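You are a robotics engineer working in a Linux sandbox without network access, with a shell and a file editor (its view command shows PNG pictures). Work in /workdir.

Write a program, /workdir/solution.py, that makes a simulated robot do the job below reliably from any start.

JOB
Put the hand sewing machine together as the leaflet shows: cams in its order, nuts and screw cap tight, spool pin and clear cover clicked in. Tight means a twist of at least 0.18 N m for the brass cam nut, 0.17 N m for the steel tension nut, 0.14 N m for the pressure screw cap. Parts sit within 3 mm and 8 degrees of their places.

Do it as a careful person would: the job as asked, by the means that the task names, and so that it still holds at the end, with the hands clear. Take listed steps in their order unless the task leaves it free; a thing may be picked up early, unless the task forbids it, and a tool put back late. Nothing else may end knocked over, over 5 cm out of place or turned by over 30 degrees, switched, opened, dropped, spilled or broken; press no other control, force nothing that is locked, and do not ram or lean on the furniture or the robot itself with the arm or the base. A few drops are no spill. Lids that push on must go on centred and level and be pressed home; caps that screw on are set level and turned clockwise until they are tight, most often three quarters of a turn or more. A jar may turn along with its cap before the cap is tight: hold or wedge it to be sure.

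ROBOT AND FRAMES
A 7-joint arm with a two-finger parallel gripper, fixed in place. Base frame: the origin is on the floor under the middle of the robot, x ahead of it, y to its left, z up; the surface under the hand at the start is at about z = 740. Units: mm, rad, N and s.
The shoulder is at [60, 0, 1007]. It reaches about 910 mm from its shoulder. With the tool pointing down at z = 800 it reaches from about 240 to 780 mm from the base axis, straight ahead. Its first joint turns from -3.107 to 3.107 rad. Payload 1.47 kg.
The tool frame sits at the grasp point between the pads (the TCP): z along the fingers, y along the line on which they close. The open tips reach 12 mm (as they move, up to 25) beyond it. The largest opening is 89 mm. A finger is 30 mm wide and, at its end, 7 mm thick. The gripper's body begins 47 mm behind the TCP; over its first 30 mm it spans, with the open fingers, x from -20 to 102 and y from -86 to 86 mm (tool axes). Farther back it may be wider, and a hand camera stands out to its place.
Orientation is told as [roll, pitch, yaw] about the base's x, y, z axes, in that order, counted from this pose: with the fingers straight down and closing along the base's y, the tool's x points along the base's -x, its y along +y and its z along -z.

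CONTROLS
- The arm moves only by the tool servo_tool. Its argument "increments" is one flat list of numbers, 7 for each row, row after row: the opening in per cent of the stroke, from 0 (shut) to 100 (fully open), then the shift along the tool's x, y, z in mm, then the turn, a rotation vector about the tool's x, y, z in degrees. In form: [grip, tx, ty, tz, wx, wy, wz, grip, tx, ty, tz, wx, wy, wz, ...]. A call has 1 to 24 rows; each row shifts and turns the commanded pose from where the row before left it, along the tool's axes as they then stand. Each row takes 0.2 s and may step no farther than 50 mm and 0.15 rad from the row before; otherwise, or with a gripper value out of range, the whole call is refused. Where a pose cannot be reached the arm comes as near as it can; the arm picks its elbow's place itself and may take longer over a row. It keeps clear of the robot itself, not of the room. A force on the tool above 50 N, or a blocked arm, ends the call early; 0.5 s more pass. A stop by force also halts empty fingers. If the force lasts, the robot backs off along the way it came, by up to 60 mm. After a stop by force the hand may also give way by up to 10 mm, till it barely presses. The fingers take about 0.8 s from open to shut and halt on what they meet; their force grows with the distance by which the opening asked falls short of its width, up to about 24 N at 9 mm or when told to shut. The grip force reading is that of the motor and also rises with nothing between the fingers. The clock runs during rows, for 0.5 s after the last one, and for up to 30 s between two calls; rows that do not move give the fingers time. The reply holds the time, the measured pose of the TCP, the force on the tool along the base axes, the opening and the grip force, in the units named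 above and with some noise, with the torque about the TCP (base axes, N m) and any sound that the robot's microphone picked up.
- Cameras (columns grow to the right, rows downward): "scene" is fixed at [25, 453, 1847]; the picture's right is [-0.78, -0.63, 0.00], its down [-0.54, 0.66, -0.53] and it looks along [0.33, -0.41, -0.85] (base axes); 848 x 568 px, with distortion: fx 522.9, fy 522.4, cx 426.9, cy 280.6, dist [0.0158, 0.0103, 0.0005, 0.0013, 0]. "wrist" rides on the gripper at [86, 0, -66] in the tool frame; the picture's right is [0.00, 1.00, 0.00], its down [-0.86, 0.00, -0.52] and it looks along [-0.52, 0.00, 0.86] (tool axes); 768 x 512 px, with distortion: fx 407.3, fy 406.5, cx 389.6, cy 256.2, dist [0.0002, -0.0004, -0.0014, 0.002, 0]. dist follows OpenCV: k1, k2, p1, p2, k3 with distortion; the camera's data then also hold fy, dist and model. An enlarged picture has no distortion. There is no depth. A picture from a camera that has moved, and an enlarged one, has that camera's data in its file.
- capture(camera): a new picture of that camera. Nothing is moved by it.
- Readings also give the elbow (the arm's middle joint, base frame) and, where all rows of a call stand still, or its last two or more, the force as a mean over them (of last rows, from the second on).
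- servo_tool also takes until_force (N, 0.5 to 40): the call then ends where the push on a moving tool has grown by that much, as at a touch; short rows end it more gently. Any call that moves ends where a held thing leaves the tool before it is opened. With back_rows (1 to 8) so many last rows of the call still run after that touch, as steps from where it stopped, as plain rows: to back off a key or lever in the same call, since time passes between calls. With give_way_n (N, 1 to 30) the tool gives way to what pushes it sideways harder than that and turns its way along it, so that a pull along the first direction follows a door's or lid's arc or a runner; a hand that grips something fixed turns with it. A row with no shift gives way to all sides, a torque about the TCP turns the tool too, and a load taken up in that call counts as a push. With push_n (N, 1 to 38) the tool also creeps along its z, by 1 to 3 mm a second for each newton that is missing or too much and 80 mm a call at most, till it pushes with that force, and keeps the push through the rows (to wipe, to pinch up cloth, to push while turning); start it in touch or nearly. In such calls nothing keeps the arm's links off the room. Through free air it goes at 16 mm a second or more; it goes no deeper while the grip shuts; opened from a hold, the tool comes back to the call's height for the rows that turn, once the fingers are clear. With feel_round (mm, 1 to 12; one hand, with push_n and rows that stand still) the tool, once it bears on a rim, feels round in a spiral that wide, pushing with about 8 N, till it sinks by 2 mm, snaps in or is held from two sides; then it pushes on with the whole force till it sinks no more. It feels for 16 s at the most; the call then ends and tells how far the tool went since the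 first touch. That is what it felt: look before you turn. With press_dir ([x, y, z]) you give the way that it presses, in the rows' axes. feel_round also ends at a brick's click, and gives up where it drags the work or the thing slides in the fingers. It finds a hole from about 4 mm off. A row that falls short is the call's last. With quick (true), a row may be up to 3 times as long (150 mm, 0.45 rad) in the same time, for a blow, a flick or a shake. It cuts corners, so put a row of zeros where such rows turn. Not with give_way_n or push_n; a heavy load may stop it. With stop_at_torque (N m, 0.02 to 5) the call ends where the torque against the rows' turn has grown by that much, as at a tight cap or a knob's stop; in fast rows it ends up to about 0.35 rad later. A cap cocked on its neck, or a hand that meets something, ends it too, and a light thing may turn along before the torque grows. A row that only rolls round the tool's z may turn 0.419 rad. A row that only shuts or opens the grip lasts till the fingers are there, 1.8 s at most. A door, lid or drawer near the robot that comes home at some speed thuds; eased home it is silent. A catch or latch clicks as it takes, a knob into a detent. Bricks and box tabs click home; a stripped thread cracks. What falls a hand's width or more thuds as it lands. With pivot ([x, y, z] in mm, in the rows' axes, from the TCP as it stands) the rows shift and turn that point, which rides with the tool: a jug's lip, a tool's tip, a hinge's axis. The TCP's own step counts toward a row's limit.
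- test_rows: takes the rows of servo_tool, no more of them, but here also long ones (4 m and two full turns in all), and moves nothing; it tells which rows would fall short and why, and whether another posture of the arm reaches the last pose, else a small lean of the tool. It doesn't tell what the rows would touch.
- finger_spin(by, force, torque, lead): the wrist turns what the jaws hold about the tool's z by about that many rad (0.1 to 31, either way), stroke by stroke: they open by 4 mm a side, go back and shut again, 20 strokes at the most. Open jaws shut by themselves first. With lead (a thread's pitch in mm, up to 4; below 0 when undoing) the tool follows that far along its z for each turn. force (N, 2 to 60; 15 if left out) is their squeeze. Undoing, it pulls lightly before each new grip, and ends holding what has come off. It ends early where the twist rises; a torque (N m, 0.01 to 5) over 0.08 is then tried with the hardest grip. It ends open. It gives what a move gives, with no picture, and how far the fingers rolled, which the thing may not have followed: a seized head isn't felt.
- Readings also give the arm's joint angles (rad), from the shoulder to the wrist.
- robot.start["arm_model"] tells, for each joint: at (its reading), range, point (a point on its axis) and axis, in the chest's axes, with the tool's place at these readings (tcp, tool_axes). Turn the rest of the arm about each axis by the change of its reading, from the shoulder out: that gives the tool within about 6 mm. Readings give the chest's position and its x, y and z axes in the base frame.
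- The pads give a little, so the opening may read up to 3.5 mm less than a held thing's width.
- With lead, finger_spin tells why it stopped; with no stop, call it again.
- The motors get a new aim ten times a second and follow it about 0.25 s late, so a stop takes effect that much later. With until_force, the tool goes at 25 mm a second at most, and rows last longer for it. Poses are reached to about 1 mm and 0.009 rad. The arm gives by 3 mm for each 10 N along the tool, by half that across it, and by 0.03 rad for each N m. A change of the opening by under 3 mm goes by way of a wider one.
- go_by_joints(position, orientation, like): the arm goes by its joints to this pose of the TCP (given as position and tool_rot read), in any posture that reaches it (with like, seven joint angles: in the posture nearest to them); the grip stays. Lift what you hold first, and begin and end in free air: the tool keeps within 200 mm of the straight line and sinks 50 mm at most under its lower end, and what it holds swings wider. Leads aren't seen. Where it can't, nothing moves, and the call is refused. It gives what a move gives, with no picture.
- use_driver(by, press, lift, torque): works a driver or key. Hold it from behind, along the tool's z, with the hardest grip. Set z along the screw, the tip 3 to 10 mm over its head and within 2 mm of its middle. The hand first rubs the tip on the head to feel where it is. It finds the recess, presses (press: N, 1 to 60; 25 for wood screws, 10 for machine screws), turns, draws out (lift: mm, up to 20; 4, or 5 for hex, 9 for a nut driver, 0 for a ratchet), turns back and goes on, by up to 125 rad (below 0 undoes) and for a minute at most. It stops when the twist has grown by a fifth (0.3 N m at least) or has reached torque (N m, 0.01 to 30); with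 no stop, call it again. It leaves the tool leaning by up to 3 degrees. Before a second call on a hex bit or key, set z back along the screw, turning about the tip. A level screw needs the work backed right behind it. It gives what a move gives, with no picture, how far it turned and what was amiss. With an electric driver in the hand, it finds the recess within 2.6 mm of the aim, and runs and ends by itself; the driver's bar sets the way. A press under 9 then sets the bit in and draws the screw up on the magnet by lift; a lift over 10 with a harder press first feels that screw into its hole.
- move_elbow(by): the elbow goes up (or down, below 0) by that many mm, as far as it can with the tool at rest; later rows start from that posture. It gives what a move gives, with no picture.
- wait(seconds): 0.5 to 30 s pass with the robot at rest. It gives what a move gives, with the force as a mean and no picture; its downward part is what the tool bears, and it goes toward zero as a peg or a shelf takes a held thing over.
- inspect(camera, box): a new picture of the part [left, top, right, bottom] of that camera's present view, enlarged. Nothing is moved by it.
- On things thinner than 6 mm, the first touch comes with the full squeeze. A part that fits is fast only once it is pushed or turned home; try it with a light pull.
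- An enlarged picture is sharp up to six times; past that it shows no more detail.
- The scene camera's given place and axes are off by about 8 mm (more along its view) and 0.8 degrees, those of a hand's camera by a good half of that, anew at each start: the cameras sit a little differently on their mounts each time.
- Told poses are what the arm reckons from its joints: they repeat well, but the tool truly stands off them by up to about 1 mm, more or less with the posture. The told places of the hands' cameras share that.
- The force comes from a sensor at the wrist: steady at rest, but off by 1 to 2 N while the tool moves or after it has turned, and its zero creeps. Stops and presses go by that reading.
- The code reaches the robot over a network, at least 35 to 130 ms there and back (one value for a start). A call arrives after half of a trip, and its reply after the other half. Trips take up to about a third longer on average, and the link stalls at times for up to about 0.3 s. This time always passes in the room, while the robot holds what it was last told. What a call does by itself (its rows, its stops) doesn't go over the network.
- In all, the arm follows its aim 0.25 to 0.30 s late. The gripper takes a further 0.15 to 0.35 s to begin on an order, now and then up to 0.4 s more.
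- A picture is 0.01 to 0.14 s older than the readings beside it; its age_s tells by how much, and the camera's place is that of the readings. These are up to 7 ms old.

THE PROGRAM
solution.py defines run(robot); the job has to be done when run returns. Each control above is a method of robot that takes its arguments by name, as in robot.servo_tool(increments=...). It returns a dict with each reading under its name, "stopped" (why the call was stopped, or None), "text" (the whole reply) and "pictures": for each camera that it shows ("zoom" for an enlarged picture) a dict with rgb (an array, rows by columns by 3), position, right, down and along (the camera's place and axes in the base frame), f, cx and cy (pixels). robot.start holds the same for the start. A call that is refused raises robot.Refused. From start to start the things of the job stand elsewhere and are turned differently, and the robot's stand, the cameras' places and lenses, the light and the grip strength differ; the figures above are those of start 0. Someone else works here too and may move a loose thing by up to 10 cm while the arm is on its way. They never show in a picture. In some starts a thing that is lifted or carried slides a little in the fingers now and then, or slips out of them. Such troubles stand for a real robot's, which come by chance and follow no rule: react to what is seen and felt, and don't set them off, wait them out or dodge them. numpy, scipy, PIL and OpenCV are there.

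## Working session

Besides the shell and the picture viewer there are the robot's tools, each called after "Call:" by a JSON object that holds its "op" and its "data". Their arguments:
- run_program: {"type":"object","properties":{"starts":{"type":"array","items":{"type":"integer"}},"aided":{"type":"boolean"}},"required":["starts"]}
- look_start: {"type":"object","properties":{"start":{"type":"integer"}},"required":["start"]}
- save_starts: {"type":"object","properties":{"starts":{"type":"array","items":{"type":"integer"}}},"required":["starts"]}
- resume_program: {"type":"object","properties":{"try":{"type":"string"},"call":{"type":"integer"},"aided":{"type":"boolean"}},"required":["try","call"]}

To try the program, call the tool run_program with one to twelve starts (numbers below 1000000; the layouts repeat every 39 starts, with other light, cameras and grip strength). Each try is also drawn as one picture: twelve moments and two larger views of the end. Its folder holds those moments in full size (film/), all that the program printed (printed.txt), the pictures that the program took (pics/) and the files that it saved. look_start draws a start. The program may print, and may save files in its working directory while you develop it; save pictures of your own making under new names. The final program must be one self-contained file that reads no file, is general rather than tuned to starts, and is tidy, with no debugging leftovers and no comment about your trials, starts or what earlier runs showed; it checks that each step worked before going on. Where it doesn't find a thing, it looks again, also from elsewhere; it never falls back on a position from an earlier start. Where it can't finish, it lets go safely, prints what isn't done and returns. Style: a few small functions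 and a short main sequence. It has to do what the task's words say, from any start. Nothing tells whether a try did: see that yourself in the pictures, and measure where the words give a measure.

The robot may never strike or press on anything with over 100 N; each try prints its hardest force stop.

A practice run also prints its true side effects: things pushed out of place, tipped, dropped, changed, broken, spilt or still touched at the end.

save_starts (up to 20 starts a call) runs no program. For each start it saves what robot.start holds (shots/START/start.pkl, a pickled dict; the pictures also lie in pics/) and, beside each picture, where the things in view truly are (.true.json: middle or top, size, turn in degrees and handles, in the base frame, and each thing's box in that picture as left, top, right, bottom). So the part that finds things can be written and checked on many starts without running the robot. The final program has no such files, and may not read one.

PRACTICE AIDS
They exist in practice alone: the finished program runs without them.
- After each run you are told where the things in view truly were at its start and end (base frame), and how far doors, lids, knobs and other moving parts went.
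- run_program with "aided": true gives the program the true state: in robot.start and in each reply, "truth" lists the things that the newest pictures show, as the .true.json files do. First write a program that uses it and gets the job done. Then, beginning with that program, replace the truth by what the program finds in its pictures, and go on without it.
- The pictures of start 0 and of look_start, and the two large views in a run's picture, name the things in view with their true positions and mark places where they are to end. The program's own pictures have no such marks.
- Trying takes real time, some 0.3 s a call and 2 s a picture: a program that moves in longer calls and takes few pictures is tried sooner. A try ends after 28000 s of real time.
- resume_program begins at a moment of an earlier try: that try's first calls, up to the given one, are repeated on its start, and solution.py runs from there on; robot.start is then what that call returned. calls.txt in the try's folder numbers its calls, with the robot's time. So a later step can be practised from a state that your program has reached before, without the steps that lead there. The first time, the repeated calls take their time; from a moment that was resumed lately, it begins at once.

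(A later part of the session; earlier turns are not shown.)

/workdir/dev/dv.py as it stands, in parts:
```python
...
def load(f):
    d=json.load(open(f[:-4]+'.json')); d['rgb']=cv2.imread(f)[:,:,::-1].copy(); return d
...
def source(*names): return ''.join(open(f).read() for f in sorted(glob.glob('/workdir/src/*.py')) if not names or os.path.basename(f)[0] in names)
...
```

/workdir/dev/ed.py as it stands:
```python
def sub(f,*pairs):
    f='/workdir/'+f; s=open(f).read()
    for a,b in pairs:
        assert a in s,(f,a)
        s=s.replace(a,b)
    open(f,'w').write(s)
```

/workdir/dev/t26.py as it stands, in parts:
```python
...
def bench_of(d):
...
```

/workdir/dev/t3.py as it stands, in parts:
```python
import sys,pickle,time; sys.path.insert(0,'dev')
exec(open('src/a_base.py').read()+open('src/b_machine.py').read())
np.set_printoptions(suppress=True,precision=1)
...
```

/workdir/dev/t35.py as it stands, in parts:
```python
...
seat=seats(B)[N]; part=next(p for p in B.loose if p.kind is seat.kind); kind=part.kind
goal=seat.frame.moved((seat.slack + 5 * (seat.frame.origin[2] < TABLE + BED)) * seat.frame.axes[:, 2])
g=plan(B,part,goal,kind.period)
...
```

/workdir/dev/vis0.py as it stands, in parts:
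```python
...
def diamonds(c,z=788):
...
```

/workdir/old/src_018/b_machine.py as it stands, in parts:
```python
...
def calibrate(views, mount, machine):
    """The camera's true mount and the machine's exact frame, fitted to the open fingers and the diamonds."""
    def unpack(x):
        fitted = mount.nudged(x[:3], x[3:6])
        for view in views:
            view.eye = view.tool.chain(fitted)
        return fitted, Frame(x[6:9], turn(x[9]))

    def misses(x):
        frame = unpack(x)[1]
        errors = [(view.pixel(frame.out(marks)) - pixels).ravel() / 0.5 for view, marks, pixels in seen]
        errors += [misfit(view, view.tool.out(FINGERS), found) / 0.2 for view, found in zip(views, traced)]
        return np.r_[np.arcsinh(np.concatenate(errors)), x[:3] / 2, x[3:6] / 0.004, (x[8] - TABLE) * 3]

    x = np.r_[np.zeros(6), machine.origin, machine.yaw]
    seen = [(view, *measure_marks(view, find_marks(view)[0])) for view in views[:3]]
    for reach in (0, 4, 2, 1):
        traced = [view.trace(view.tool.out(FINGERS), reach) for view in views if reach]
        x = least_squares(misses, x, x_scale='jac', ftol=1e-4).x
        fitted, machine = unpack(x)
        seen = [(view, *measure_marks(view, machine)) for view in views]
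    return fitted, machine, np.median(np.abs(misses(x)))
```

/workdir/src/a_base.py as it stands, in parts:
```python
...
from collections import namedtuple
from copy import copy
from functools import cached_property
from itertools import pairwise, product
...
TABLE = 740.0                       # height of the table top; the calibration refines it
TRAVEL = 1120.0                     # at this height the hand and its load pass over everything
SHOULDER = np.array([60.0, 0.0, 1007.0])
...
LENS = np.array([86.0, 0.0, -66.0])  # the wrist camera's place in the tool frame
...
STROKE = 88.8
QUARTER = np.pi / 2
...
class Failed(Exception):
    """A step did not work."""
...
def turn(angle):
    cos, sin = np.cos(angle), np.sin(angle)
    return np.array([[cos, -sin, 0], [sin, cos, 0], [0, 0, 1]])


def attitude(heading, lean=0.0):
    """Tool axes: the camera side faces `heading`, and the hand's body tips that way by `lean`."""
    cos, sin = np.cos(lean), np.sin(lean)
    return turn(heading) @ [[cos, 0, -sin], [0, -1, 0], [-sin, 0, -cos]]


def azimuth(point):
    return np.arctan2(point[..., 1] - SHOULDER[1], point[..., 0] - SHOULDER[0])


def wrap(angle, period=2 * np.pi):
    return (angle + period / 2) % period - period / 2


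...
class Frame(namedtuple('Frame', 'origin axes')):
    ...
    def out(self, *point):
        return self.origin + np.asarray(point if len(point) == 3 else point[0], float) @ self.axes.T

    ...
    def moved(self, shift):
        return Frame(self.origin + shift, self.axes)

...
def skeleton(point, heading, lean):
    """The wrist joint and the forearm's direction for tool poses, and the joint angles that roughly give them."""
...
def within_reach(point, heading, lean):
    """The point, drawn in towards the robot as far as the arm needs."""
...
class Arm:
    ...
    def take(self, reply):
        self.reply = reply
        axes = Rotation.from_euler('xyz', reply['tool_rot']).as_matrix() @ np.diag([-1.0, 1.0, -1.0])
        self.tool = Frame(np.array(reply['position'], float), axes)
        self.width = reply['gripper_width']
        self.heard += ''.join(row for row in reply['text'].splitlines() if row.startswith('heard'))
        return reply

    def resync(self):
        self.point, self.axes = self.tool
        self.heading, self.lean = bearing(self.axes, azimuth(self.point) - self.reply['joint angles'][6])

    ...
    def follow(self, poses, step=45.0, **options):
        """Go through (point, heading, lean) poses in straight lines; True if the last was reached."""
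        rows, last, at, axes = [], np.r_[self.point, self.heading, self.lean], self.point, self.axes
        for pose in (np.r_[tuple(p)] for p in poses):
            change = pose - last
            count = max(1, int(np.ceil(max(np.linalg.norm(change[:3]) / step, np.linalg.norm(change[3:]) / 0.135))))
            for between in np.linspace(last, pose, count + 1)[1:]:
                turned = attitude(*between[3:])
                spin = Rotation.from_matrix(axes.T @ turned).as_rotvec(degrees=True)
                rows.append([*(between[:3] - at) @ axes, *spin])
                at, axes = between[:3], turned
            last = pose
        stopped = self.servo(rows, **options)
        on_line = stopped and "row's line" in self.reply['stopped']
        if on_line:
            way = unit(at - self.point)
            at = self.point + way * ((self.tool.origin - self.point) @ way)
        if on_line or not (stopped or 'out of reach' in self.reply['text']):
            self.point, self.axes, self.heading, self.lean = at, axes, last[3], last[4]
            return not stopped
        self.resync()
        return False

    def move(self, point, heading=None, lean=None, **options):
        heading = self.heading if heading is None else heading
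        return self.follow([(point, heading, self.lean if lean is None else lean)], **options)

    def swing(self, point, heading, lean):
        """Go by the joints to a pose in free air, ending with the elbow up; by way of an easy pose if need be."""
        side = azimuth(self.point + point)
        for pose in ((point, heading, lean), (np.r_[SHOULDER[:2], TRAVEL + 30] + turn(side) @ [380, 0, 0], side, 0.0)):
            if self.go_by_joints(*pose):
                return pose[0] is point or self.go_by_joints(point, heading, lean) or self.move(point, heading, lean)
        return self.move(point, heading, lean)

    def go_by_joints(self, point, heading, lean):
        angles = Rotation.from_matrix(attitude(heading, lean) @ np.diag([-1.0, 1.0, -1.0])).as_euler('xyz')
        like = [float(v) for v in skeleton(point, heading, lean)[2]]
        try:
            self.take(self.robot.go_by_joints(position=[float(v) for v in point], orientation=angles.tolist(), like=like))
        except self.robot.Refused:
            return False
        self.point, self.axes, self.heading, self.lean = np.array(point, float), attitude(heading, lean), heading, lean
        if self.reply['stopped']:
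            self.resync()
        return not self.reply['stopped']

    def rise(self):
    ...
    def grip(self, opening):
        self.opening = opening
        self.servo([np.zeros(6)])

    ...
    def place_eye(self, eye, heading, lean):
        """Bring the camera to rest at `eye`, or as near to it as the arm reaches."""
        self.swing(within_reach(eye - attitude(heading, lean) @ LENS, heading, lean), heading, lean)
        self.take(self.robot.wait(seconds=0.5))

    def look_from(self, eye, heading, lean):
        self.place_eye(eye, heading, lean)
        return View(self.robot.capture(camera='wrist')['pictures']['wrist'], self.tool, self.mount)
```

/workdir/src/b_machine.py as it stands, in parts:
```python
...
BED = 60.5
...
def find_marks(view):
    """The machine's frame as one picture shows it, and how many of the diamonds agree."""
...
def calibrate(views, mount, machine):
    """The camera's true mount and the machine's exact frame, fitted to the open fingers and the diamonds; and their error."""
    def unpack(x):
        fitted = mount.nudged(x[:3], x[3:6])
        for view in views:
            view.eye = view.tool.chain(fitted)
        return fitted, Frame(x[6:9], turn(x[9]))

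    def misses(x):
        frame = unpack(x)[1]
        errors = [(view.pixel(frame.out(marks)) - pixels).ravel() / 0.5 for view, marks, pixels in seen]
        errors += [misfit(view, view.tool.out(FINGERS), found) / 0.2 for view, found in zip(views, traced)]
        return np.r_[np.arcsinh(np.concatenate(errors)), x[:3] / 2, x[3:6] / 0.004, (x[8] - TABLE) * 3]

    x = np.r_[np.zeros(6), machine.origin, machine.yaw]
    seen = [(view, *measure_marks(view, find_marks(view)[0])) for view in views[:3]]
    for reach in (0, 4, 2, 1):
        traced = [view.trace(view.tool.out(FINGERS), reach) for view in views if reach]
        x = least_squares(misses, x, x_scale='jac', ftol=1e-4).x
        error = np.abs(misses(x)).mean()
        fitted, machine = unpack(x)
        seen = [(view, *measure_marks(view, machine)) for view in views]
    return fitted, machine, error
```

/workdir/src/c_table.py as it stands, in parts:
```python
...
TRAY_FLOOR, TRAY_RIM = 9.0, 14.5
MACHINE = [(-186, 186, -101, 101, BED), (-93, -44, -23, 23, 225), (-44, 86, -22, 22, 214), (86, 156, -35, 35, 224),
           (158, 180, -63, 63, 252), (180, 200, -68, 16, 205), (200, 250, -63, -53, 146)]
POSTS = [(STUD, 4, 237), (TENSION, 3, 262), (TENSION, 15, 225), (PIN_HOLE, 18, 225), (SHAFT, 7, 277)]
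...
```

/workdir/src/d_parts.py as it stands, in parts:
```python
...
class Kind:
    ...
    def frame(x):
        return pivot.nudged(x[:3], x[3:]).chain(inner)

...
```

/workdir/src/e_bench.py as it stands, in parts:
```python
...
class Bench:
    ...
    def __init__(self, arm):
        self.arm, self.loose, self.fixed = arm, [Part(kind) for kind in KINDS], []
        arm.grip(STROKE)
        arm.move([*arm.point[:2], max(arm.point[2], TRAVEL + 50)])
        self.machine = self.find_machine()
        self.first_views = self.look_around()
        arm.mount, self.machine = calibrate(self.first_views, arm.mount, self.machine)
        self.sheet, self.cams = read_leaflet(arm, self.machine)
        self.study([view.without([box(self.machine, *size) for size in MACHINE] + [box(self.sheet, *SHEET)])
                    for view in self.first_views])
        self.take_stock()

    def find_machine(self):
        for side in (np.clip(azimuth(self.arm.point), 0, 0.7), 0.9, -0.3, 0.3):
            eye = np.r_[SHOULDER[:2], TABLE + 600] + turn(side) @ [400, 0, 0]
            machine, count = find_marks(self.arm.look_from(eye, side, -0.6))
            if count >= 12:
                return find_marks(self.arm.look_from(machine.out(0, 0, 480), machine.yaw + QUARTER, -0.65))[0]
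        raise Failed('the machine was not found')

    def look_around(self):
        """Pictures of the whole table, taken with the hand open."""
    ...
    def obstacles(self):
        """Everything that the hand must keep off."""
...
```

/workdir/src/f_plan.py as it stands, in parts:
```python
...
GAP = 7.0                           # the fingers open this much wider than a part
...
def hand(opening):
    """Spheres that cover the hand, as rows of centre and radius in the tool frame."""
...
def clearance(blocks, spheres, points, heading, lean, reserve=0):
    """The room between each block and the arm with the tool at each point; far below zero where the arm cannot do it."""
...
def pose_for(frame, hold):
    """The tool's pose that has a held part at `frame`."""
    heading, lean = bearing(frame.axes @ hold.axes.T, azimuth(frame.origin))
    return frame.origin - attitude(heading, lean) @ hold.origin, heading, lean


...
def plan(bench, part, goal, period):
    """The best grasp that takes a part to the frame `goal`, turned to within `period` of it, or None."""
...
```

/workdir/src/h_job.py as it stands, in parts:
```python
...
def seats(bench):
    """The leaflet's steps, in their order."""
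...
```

```bash
cd /workdir && python3 - <<'EOF'
import sys; sys.path.insert(0,'dev')
from ed import sub
sub('src/b_machine.py',
('''fitted to the open fingers and the diamonds; and their error."""''','''fitted to the open fingers and the diamonds.

    The first three views are from above. Also tells whether the diamonds in the other views bear the fit out."""'''),
('''        error = np.abs(misses(x)).mean()
''',''),
('''    for reach in (0, 4, 2, 1):
''','''    needed = max(1.5 * sum(len(marks) for _, marks, _ in seen), 100)
    for reach in (0, 4, 2, 1):
'''),
('    return fitted, machine, error\n','    return fitted, machine, sum(len(marks) for _, marks, _ in seen) > needed\n'))
sub('src/e_bench.py',
('''        arm.grip(STROKE)
        arm.move([*arm.point[:2], max(arm.point[2], TRAVEL + 50)])
        self.machine = self.find_machine()
        self.first_views = self.look_around()
        arm.mount, self.machine = calibrate(self.first_views, arm.mount, self.machine)
''','''        arm.unfold()
        self.find_machine()
'''),
('''        for side in (np.clip(azimuth(self.arm.point), 0, 0.7), 0.9, -0.3, 0.3):
            eye = np.r_[SHOULDER[:2], TABLE + 600] + turn(side) @ [400, 0, 0]
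            machine, count = find_marks(self.arm.look_from(eye, side, -0.6))
            if count >= 12:
                return find_marks(self.arm.look_from(machine.out(0, 0, 480), machine.yaw + QUARTER, -0.65))[0]
        raise Failed('the machine was not found')
''','''        """Find the machine, and calibrate the camera on it."""
        arm = self.arm
        for side in (0.4, 0.9, -0.1, 0.6, 0.15):
            machine, count = find_marks(arm.look_from(np.r_[SHOULDER[:2], TABLE + 570] + turn(side) @ [400, 0, 0], side, -0.6))
            if count >= 12:
                self.machine = find_marks(arm.look_from(machine.out(0, 0, 480), machine.yaw + QUARTER, -0.65))[0]
                self.first_views = self.look_around()
                mount, machine, sound = calibrate(self.first_views, arm.mount, self.machine)
                if sound:
                    arm.mount, self.machine = mount, machine
                    return
        raise Failed('the machine was not found')
'''))
sub('src/a_base.py',
('''        rows, last, at, axes = [], np.r_[self.point, self.heading, self.lean], self.point, self.axes
''','''        last, at, axes = np.r_[self.point, self.heading, self.lean], self.point, attitude(self.heading, self.lean)
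        askew = Rotation.from_matrix(self.axes.T @ axes).as_rotvec(degrees=True)
        count = int(np.ceil(np.linalg.norm(askew) / 8 - 0.01))
        rows = [[0, 0, 0, *askew / count] for _ in range(count)]
'''),
('''        """Go by the joints to a pose in free air, ending with the elbow up; by way of an easy pose if need be."""
        side = azimuth(self.point + point)
        for pose in ((point, heading, lean), (np.r_[SHOULDER[:2], TRAVEL + 30] + turn(side) @ [380, 0, 0], side, 0.0)):
            if self.go_by_joints(*pose):
                return pose[0] is point or self.go_by_joints(point, heading, lean) or self.move(point, heading, lean)
        return self.move(point, heading, lean)

    def go_by_joints(self, point, heading, lean):
        angles = Rotation.from_matrix(attitude(heading, lean) @ np.diag([-1.0, 1.0, -1.0])).as_euler('xyz')
        like = [float(v) for v in skeleton(point, heading, lean)[2]]
        try:
            self.take(self.robot.go_by_joints(position=[float(v) for v in point], orientation=angles.tolist(), like=like))
        except self.robot.Refused:
            return False
        self.point, self.axes, self.heading, self.lean = np.array(point, float), attitude(heading, lean), heading, lean
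        if self.reply['stopped']:
            self.resync()
        return not self.reply['stopped']
''','''        """Go in an arc round the robot to a pose high up; True if it was reached. The arc keeps under the wall shelf."""
        ends = [[azimuth(at), np.linalg.norm((at - SHOULDER)[:2]), at[2], *angles]
                for at, *angles in ((self.point, self.heading, self.lean), (point, heading, lean))]
        ways = np.linspace(*ends, int(abs(ends[1][0] - ends[0][0]) / 0.25) + 2)[1:]
        return self.follow([(within_reach(np.r_[SHOULDER[:2], z] + turn(side) @ [radius, 0, 0], *angles), *angles)
                            for side, radius, z, *angles in ways])

    def unfold(self):
        """Open the hand, draw it in, and take the posture with the elbow up and the wrist in the middle of its range."""
        side = float(np.clip(azimuth(self.point), -0.3, 1.0))
        point, self.opening = np.r_[SHOULDER[:2], TRAVEL + 40] + turn(side) @ [300, 0, 0], STROKE
        self.swing(point, self.heading + side - azimuth(self.point), 0.0)
        self.take(self.robot.go_by_joints(position=point.tolist(), orientation=[0.0, 0.0, float(wrap(side - np.pi))],
                                          like=[float(angle) for angle in skeleton(point, side, 0.0)[2]]))
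        self.resync()
'''),
('self.swing(within_reach(eye - attitude(heading, lean) @ LENS, heading, lean), heading, lean)','self.swing(eye - attitude(heading, lean) @ LENS, heading, lean)'),
('''        self.point, self.axes = self.tool
''','''        self.point, self.axes = self.tool
'''))
sub('src/c_table.py',
('''MACHINE = [(-186, 186, -101, 101, BED), (-93''','''MACHINE = [(-186, -160.4, -101, 101, BED), (-104.4, 186, -101, 101, BED), (-186, 0, -101, -32, BED), (-186, 0, 24, 101, BED),
           (-186, 0, -101, 101, 54.7), (-93'''),
(''' (-44, 86, -22, 22, 214), (86, 156, -35, 35, 224),
           (158''',''' (-44, 86, -22, 22, 214), (86, 156, -35, 35, 224),
           (158'''))
sub('src/h_job.py',
('''seat.frame.moved((seat.slack + 5 * (seat.frame.origin[2] < TABLE + BED)) * seat.frame.axes[:, 2])''','''seat.frame.moved((seat.slack - 1) * seat.frame.axes[:, 2])'''))
EOF
python3 - <<'EOF'
import sys; sys.path.insert(0,'/workdir/dev')
from dv import *
exec(source('a'))
for side in (0,0.7): print(Rotation.from_matrix(attitude(side,0)@np.diag([-1.,1,-1])).as_euler('xyz'))
for s in range(39):
    st=pickle.load(open(f'/workdir/shots/{s}/start.pkl','rb')); print(s,np.array(st['position']).round(),np.array(st['tool_rot']),np.array(st['joint angles']))
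EOF
sed -i 's/seat.frame.moved((seat.slack + 5 \* (seat.frame.origin\[2\] < TABLE + BED)) \* seat.frame.axes\[:, 2\])/seat.frame.moved((seat.slack-1)*seat.frame.axes[:,2])/' dev/t26.py dev/t35.py
```

```text
[0.   0.   3.14]
[ 0.    0.   -2.44]
0 [ 351. -301. 1155.] [0. 0. 0.] [-0.43 -0.17 -0.32  1.67 -0.05  1.63  2.39]
1 [ 444.   76. 1190.] [ 0.  0. -0.] [ 1.61 -0.52 -0.95  1.59 -0.44  1.84 -2.53]
2 [ 377.  275. 1200.] [ 0. -0.  0.] [ 0.71 -0.1   0.01  1.48  0.    1.76 -2.43]
3 [  53.  388. 1190.] [0. 0. 0.] [ 1.58 -0.22  0.01  1.63  0.    1.73 -1.55]
4 [ 310.  239. 1223.] [ 0.  0. -0.] [ 0.76 -0.31  0.    1.61  0.    1.84 -2.38]
5 [ 300.  111. 1241.] [-0.01  0.   -0.01] [ 1.1  -0.58 -0.35  1.69 -0.21  2.   -2.41]
6 [  78.  456. 1179.] [ 0.  0. -0.] [ 1.53  0.    0.    1.43  0.    1.72 -1.61]
7 [ 320.    6. 1177.] [0. 0. 0.] [-1.46 -1.03  0.56  1.93  0.56  2.1   2.3 ]
8 [ 402.   91. 1164.] [ 0. -0.  0.] [ 1.44 -0.61 -0.75  1.81 -0.41  1.78 -2.44]
9 [ 412.   81. 1222.] [ 0. -0.  0.] [ 1.65 -0.58 -0.85  1.54 -0.46  1.96 -2.45]
10 [ 391.   17. 1218.] [0. 0. 0.] [-1.63 -0.86  0.74  1.6   0.65  2.14  2.44]
11 [ 368.  -95. 1201.] [0. 0. 0.] [-1.56 -0.68  0.69  1.73  0.44  1.94  2.32]
12 [ 380.  -96. 1214.] [ 0.  0. -0.] [-0.68 -0.38  0.27  1.68  0.1   1.83  2.74]
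13 [ 336. -318. 1158.] [0. 0. 0.] [-0.35 -0.17 -0.45  1.65 -0.07  1.64  2.35]
14 [ 390.  -26. 1224.] [ 0.  0. -0.] [-1.74 -0.82  0.75  1.57  0.63  2.14  2.35]
15 [ 455. -144. 1154.] [0. 0. 0.] [-0.91 -0.18  0.48  1.67  0.08  1.63  2.72]
16 [ 330.  350. 1187.] [ 0.  0. -0.] [ 0.9  -0.04  0.01  1.45  0.    1.74 -2.23]
17 [ 422. -191. 1210.] [0. 0. 0.] [-0.69 -0.12  0.18  1.46  0.02  1.8   2.63]
18 [ 352.  196. 1240.] [0. 0. 0.] [ 1.05 -0.28 -0.34  1.5  -0.1   1.9  -2.45]
19 [ 297.  121. 1207.] [0. 0. 0.] [ 1.1  -0.64 -0.33  1.85 -0.2   1.9  -2.38]
20 [ 304.  101. 1242.] [0. 0. 0.] [ 1.29 -0.63 -0.44  1.68 -0.28  2.03 -2.34]
21 [ 335. -319. 1213.] [ 0. -0. -0.] [ 0.04 -0.11 -0.81  1.4  -0.08  1.81  2.35]
22 [ 408.  166. 1139.] [0. 0. 0.] [ 1.21 -0.36 -0.59  1.84 -0.2   1.61 -2.5 ]
23 [ 424.  -94. 1181.] [ 0. -0.  0.] [-0.71 -0.3   0.36  1.7   0.1   1.72  2.78]
24 [ 381.  262. 1204.] [0. 0. 0.] [ 0.67 -0.11  0.02  1.47  0.    1.78 -2.46]
25 [ 346.  230. 1138.] [0. 0. 0.] [ 0.8  -0.35 -0.09  1.9  -0.03  1.59 -2.43]
26 [ 371. -276. 1194.] [0. 0. 0.] [-0.5  -0.12 -0.2   1.51 -0.02  1.75  2.44]
27 [ 369. -306. 1180.] [0. 0. 0.] [ 0.   -0.1  -0.72  1.51 -0.07  1.71  2.42]
28 [ 417. -178. 1162.] [0. 0. 0.] [-0.78 -0.23  0.26  1.71  0.06  1.65  2.62]
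29 [ 391.  -27. 1226.] [-0. -0.  0.] [-1.74 -0.81  0.75  1.56  0.63  2.13  2.35]
30 [ 370. -279. 1205.] [0. 0. 0.] [-0.47 -0.11 -0.24  1.46 -0.02  1.78  2.43]
31 [ 390. -249. 1205.] [0. 0. 0.] [-0.67 -0.11  0.02  1.47  0.    1.78  2.49]
32 [ 423.  156. 1140.] [0. 0. 0.] [ 1.61 -0.48 -0.88  1.79 -0.36  1.67 -2.39]
33 [ 334. -179. 1207.] [0. 0. 0.] [-0.64 -0.39  0.04  1.73  0.02  1.81  2.54]
34 [ 320.   13. 1168.] [0. 0. 0.] [ 1.1  -0.85 -0.5   2.   -0.39  1.91 -2.53]
35 [ 392.  246. 1168.] [0. 0. 0.] [ 0.67 -0.16 -0.03  1.64 -0.01  1.67 -2.5 ]
36 [ 385.   71. 1181.] [ 0.  0. -0.] [ 1.38 -0.65 -0.69  1.8  -0.41  1.85 -2.46]
37 [ 288.  140. 1207.] [0. 0. 0.] [ 1.05 -0.61 -0.27  1.85 -0.16  1.88 -2.37]
38 [ 419.   50. 1195.] [0. 0. 0.] [ 1.38 -0.53 -0.8   1.66 -0.39  1.85 -2.6 ]
```

```bash
cd /workdir && python3 - <<'EOF'
import sys; sys.path.insert(0,'dev')
from ed import sub
sub('src/a_base.py',
('''        self.swing(point, self.heading + side - azimuth(self.point), 0.0)
        self.take(self.robot.go_by_joints(position=point.tolist(), orientation=[0.0, 0.0, float(wrap(side - np.pi))],
                                          like=[float(angle) for angle in skeleton(point, side, 0.0)[2]]))
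''','''        self.swing(point, side, 0.0)
        with suppress(self.robot.Refused):
            self.take(self.robot.go_by_joints(position=point.tolist(), orientation=[0.0, 0.0, float(wrap(side - np.pi))],
                                              like=[float(angle) for angle in skeleton(point, side, 0.0)[2]]))
'''),
('from copy import copy\n','from contextlib import suppress\nfrom copy import copy\n'))
sub('src/c_table.py',('''           (-186, 0, -101, 101, 54.7), (-93, -44, -23, 23, 225), (-44, 86, -22, 22, 214), (86, 156, -35, 35, 224),
''','''           (-186, 0, -101, 101, 54.7), (-93, -44, -23, 23, 225), (-44, 86, -22, 22, 214), (86, 156, -35, 35, 224),
'''))
EOF
cat > dev/t40.py <<'EOF'
from t26 import *
for d in sorted(R)[:21:2]:
    B=bench_of(d); out=[]
    for seat in seats(B)[:3]:
        kind=seat.kind; part=next(p for p in B.loose if p.kind is kind)
        goal=seat.frame.moved((seat.slack-1)*seat.frame.axes[:,2]); g=plan(B,part,goal,kind.period)
        if not g: out.append('NONE'); continue
        p=pose_for(g.goal,g.hold); c=clearance(B.obstacles(),hand(kind.width+GAP),p[0][None],*p[1:])
        out.append('h %.0f lean %.2f foot %s room %.1f/%d'%(np.degrees(p[1]-B.machine.yaw),p[2],g.hold.origin.round(1)[::2],c.min(),c.argmin()))
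    print(d[9:],' | '.join(out))
EOF
python3 dev/t40.py
```

```text
start0 h 140 lean 0.29 foot [ 6.9 32.6] room 1.7/3 | h 170 lean 0.20 foot [-2.6 30.5] room 1.5/4 | h 150 lean 0.29 foot [11.6 35.6] room 1.8/5
start10 h 140 lean 0.29 foot [ 6.9 32.6] room 1.7/3 | h 170 lean 0.20 foot [-2.6 30.5] room 1.5/4 | h 150 lean 0.29 foot [11.6 35.6] room 1.8/5
start2 h 140 lean 0.29 foot [ 6.9 32.6] room 1.7/3 | h 170 lean 0.20 foot [-2.6 30.5] room 1.5/4 | h 150 lean 0.29 foot [11.6 35.6] room 1.8/5
start4 h 140 lean 0.29 foot [ 6.9 32.6] room 1.7/3 | h 170 lean 0.20 foot [-2.6 30.5] room 1.5/4 | h 160 lean 0.29 foot [11.6 35.6] room 4.1/5
start6 h 140 lean 0.29 foot [ 6.9 32.6] room 1.7/3 | h 170 lean 0.20 foot [-2.6 30.5] room 1.5/4 | h 150 lean 0.29 foot [11.6 35.6] room 1.8/5
start8 h 140 lean 0.29 foot [ 6.9 32.6] room 1.7/3 | h 70 lean -0.49 foot [-7.3 30.8] room 1.6/4 | h 150 lean 0.29 foot [11.6 35.6] room 1.8/5
start13 h 140 lean 0.29 foot [ 6.9 32.6] room 1.7/3 | h 170 lean 0.20 foot [-2.6 30.5] room 1.5/4 | h 150 lean 0.29 foot [11.6 35.6] room 1.8/5
start21 h 140 lean 0.29 foot [ 6.9 32.6] room 1.7/3 | h 170 lean 0.20 foot [-2.6 30.5] room 1.5/4 | h 150 lean 0.29 foot [11.6 35.6] room 1.8/5
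start27 h 140 lean 0.29 foot [ 6.9 32.6] room 1.7/3 | h 170 lean 0.20 foot [-2.6 30.5] room 1.5/4 | h 150 lean 0.29 foot [11.6 35.6] room 1.8/5
start35 h 140 lean 0.29 foot [ 6.9 32.6] room 1.7/3 | h 170 lean 0.20 foot [-2.6 30.5] room 1.5/4 | h 160 lean 0.29 foot [11.6 35.6] room 4.1/5
start24 h 140 lean 0.29 foot [ 6.9 32.6] room 1.7/3 | h 170 lean 0.20 foot [-2.6 30.5] room 1.5/4 | h 150 lean 0.29 foot [11.6 35.6] room 1.8/5
```

```bash
cd /workdir && sed -i 's/(seat.slack - 1) \* seat.frame.axes/max(seat.slack - 4, 1) * seat.frame.axes/' src/h_job.py && sed -i 's/(seat.slack-1)\*seat/max(seat.slack-4,1)*seat/' dev/t26.py dev/t35.py dev/t40.py && python3 dev/t40.py
```

```text
start0 h 140 lean 0.29 foot [ 6.9 32.6] room 1.2/3 | h 180 lean 0.20 foot [ 1.4 32. ] room 0.7/4 | h 150 lean 0.29 foot [11.6 35.6] room 1.8/5
start10 h 140 lean 0.29 foot [ 6.9 32.6] room 1.2/3 | h 160 lean 0.29 foot [10.  31.9] room 1.9/4 | h 150 lean 0.29 foot [11.6 35.6] room 1.8/5
start2 h 140 lean 0.29 foot [ 6.9 32.6] room 1.2/3 | h 160 lean 0.29 foot [10.  31.9] room 1.9/4 | h 150 lean 0.29 foot [11.6 35.6] room 1.8/5
start4 h 140 lean 0.29 foot [ 6.9 32.6] room 1.2/3 | h 160 lean 0.29 foot [10.  31.9] room 1.9/4 | h 160 lean 0.29 foot [11.6 35.6] room 4.1/5
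start6 h 140 lean 0.29 foot [ 6.9 32.6] room 1.2/3 | h 160 lean 0.29 foot [10.  31.9] room 1.9/4 | h 150 lean 0.29 foot [11.6 35.6] room 1.8/5
start8 h 140 lean 0.29 foot [ 6.9 32.6] room 1.2/3 | h 70 lean -0.59 foot [-14.9  30.5] room 1.7/4 | h 150 lean 0.29 foot [11.6 35.6] room 1.8/5
start13 h 140 lean 0.29 foot [ 6.9 32.6] room 1.2/3 | h 160 lean 0.29 foot [10.  31.9] room 1.9/4 | h 150 lean 0.29 foot [11.6 35.6] room 1.8/5
start21 h 140 lean 0.29 foot [ 6.9 32.6] room 1.2/3 | h 160 lean 0.29 foot [10.  31.9] room 1.9/4 | h 150 lean 0.29 foot [11.6 35.6] room 1.8/5
start27 h 140 lean 0.29 foot [ 6.9 32.6] room 1.2/3 | h 160 lean 0.29 foot [10.  31.9] room 1.9/4 | h 150 lean 0.29 foot [11.6 35.6] room 1.8/5
start35 h 140 lean 0.29 foot [ 6.9 32.6] room 1.2/3 | h 160 lean 0.29 foot [10.  31.9] room 1.9/4 | h 160 lean 0.29 foot [11.6 35.6] room 4.1/5
start24 h 140 lean 0.29 foot [ 6.9 32.6] room 1.2/3 | h 160 lean 0.29 foot [10.  31.9] room 1.9/4 | h 150 lean 0.29 foot [11.6 35.6] room 1.8/5
```

```bash
cd /workdir && ls && wc -l src/* && cat build.sh && cat dev/tail.py
```

```text
build.sh
dev
old
pics
runs
shots
solution.py
src
start0
v
  381 src/a_base.py
   98 src/b_machine.py
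   40 src/c_table.py
  169 src/d_parts.py
  200 src/e_bench.py
  117 src/f_plan.py
   96 src/g_skills.py
  163 src/h_job.py
 1264 total
#!/bin/bash
cd /workdir; cat src/*.py > solution.py; if [ "$1" != final ]; then cat dev/tail.py $1 >> solution.py; fi; python3 -c "import ast;ast.parse(open('solution.py').read())" && wc -l solution.py


# ======================= development only =======================
import time, pickle, traceback, sys
np.set_printoptions(suppress=True, precision=1, linewidth=200)
LOG = open('log.txt', 'w'); SHOTS = []; STATE = dict(truth={}, t=0, t0=time.time(), call=0, n=0)
NAME={'bobbin':'orange bobbin','cover plate':'bobbin cover plate','clear cover':'clear cam cover','screw cap':'pressure screw cap','spool felt':'red spool felt','thread spool':'teal thread spool','crank handle':'wooden crank handle'}
def tn(k): return NAME.get(k.name,k.name.replace(' cam',' stitch cam') if k.name.endswith('cam') else k.name)
def log(*a): print('%6.1f #%d'%(STATE['t'],STATE['call']),*a,file=LOG,flush=True)
class Spy:
    def __init__(s,r): s.r=r; s.start=r.start; s.Refused=r.Refused
    def __getattr__(s,n):
        def f(**k):
            try: r=getattr(s.r,n)(**k)
            except s.Refused as e: log('REFUSED',n,str(e)[:200]); raise
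            STATE['call']+=1; STATE['t']=r.get('time_s',STATE['t'])
            if r.get('pictures'): STATE['truth']=r.get('truth',[])
            if 'position' in r:
                t=[l for l in r['text'].split('\n')[8:] if not l.startswith(('chest','joint','elbow','stops so'))]
                t=' / '.join(t).replace("the force on the tool changed by as much as was asked; the commanded pose now lies on the row's line, as far along as the tool got",'touch').replace('; the commanded pose is now the measured one','')
                o={a:b for a,b in k.items() if a not in('increments','position','orientation','like','press_dir')}
                log('   .',n[:5],len(k.get('increments',[]))//7,o or '',np.array(r['position']),'F',np.array(r['wrist_force']),'Tz',r['wrist_torque'][2],'w',r['gripper_width'],r['grip_force'],'j',np.array(r['joint angles'])[[2,4,6]],'|',t[:260])
            return r
        return f
def spy(name):
    def wrap_(g):
        inner=globals()[name]; globals()[name]=lambda *a,**k: g(inner,*a,**k)
    return wrap_
@spy('locate')
def _(f,kind,view,expected,pivot,spread,*a,**k):
    t0=time.process_time(); out=f(kind,view,expected,pivot,spread,*a,**k); fr,sup=out[:2]; who=sys._getframe(2).f_code.co_name; STATE['n']+=1
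    if who.startswith('<'): who=sys._getframe(3).f_code.co_name
    d=(fr.origin-expected.origin)@pivot.axes; rv=np.degrees(Rotation.from_matrix(fr.axes@expected.axes.T).as_rotvec()@pivot.axes)
    tt=[t for t in STATE['truth'] if t['name'].startswith(tn(kind))]; tr=''
    if tt:
        t=min(tt,key=lambda t:np.linalg.norm(fr.origin-t['centre'])); tr='truth-fit %s tilt %s'%((np.array(t['centre'])-fr.out(0,0,kind.height/2))@pivot.axes,t.get('tilt'))
    log('LOC',STATE['n'],who,kind.name,'d',d,'rot',rv,'sup %.2f'%sup,tr,'cpu %.1f'%(time.process_time()-t0))
    im=view.rgb.copy()
    for F,c in((expected,(255,0,0)),(fr,(0,255,0))):
        for p in view.pixel(kind.outline(F,view.eye.origin)[:,0]): cv2.circle(im,(int(np.clip(p[0],-99,999)*16),int(np.clip(p[1],-99,999)*16)),30,c,-1,cv2.LINE_AA,4)
    im=cv2.resize(im,(384,256),interpolation=cv2.INTER_AREA)
    for c,w in(((0,0,0),3),((255,255,0),1)): cv2.putText(im,'%d #%d %s %s %.2f'%(STATE['n'],STATE['call'],who,kind.name,sup),(2,14),0,0.5,c,w,cv2.LINE_AA)
    cv2.imwrite('loc_%03d_%s_%s.jpg'%(STATE['n'],who,kind.name.replace(' ','')),im[:,:,::-1])
    pickle.dump(dict(kind=kind.name,tool=tuple(view.tool),eye=tuple(view.eye),expected=tuple(expected),pivot=tuple(pivot),spread=spread,found=tuple(fr),sup=sup,truth=tt,call=STATE['call'],who=who,white=STATE.get('white'),n=STATE['n'],
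        pic=dict(png=cv2.imencode('.png',view.rgb)[1],f=view.focal[0],cx=view.centre[0],cy=view.centre[1])),open('loc_%03d.pkl'%STATE['n'],'wb'))
    return out
@spy('plan')
def _(f,bench,part,*a,**k):
    t0=time.process_time(); g=f(bench,part,*a,**k); s=None
    if g:
        p0,p1=pose_for(g.start,g.hold),pose_for(g.goal,g.hold); s='h %.2f lean %.2f -> h %.2f lean %.2f foot %s'%(p0[1]-azimuth(p0[0]),p0[2],p1[1]-azimuth(p1[0]),p1[2],g.hold.origin)
    log('PLAN',part.kind.name,bench.machine.into(part.frame.origin),'zaxis %.1f'%part.frame.axes[2,2],s,'cpu %.1f'%(time.process_time()-t0)); return g
@spy('route')
def _(f,bench,part,*a,**k):
    t0=time.process_time(); g=f(bench,part,*a,**k)
    log('ROUTE',g is not None and 'top %.0f len %.0f'%(g[:,2].max()-TABLE,np.linalg.norm(np.diff(g[:,:3],axis=0),axis=1).sum()),'cpu %.1f'%(time.process_time()-t0)); return g
@spy('do_step')
def _(f,bench,seat):
    log('=== STEP',seat.kind.name,'real %d'%(time.time()-STATE['t0'])); STATE['bench']=bench
    return f(bench,seat)
@spy('let_go')
def _(f,bench,part):
    log('FAILED',sys.exc_info()[1]); return f(bench,part)
@spy('lift_of')
def _(f,arm,part,seat):
    v=f(arm,part,seat)
    if STATE.get('lift')!=(STATE['call']): log('     lift %.1f xy'%v,seat.frame.into(arm.tool.out(part.hold.origin))[:2])
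    STATE['lift']=STATE['call']; return v
_study=Bench.study
def study(self,views):
    _study(self,views); STATE['white']=self.white; STATE['views']=views
    log('STUDY',self.machine.origin,'%.2f'%np.degrees(self.machine.yaw),self.arm.mount.origin,[c.name[0] for c in self.cams])
Bench.study=study
_stock=Bench.take_stock
def stock(self):
    _stock(self); views=STATE['views']
    log('STOCK',[(p.kind.name,p.frame and self.machine.into(p.frame.origin)[:2].round().tolist()) for p in self.loose])
    pickle.dump(dict(machine=tuple(self.machine),sheet=tuple(self.sheet),trays=[tuple(t) for t in self.trays],mount=tuple(self.arm.mount),white=self.white,tools=[tuple(v.tool) for v in views],loose=[(p.kind.name,p.frame and tuple(p.frame)) for p in self.loose]),open('study.pkl','wb'))
    im=np.nan_to_num(mosaic(views,self.machine.out(grid(np.arange(-500,620,1.2),np.arange(340,-250,-1.2),14)))).clip(0,255).astype(np.uint8)
    for p in self.loose:
        if p.frame:
            q=self.machine.into(p.frame.origin); q=(int((q[0]+500)/1.2),int((340-q[1])/1.2)); cv2.circle(im,q,2,(255,0,255),-1); cv2.putText(im,p.kind.name[:9],(q[0]-20,q[1]-16),0,0.38,(0,0,255),1,cv2.LINE_AA)
    cv2.imwrite('study.jpg',im[:,:,::-1])
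Bench.take_stock=stock
_changes=Bench.changes
def changes(self):
    c=_changes(self); log('CHANGES',self.machine.into(c).round().tolist()); return c
Bench.changes=changes
_run=run
def run(robot):
    try: _run(Spy(robot))
    except Exception: log(traceback.format_exc()); print(traceback.format_exc()[-600:])
    b=STATE.get('bench'); log('END real %d'%(time.time()-STATE['t0']),b and [p.kind.name for p in b.loose])
```

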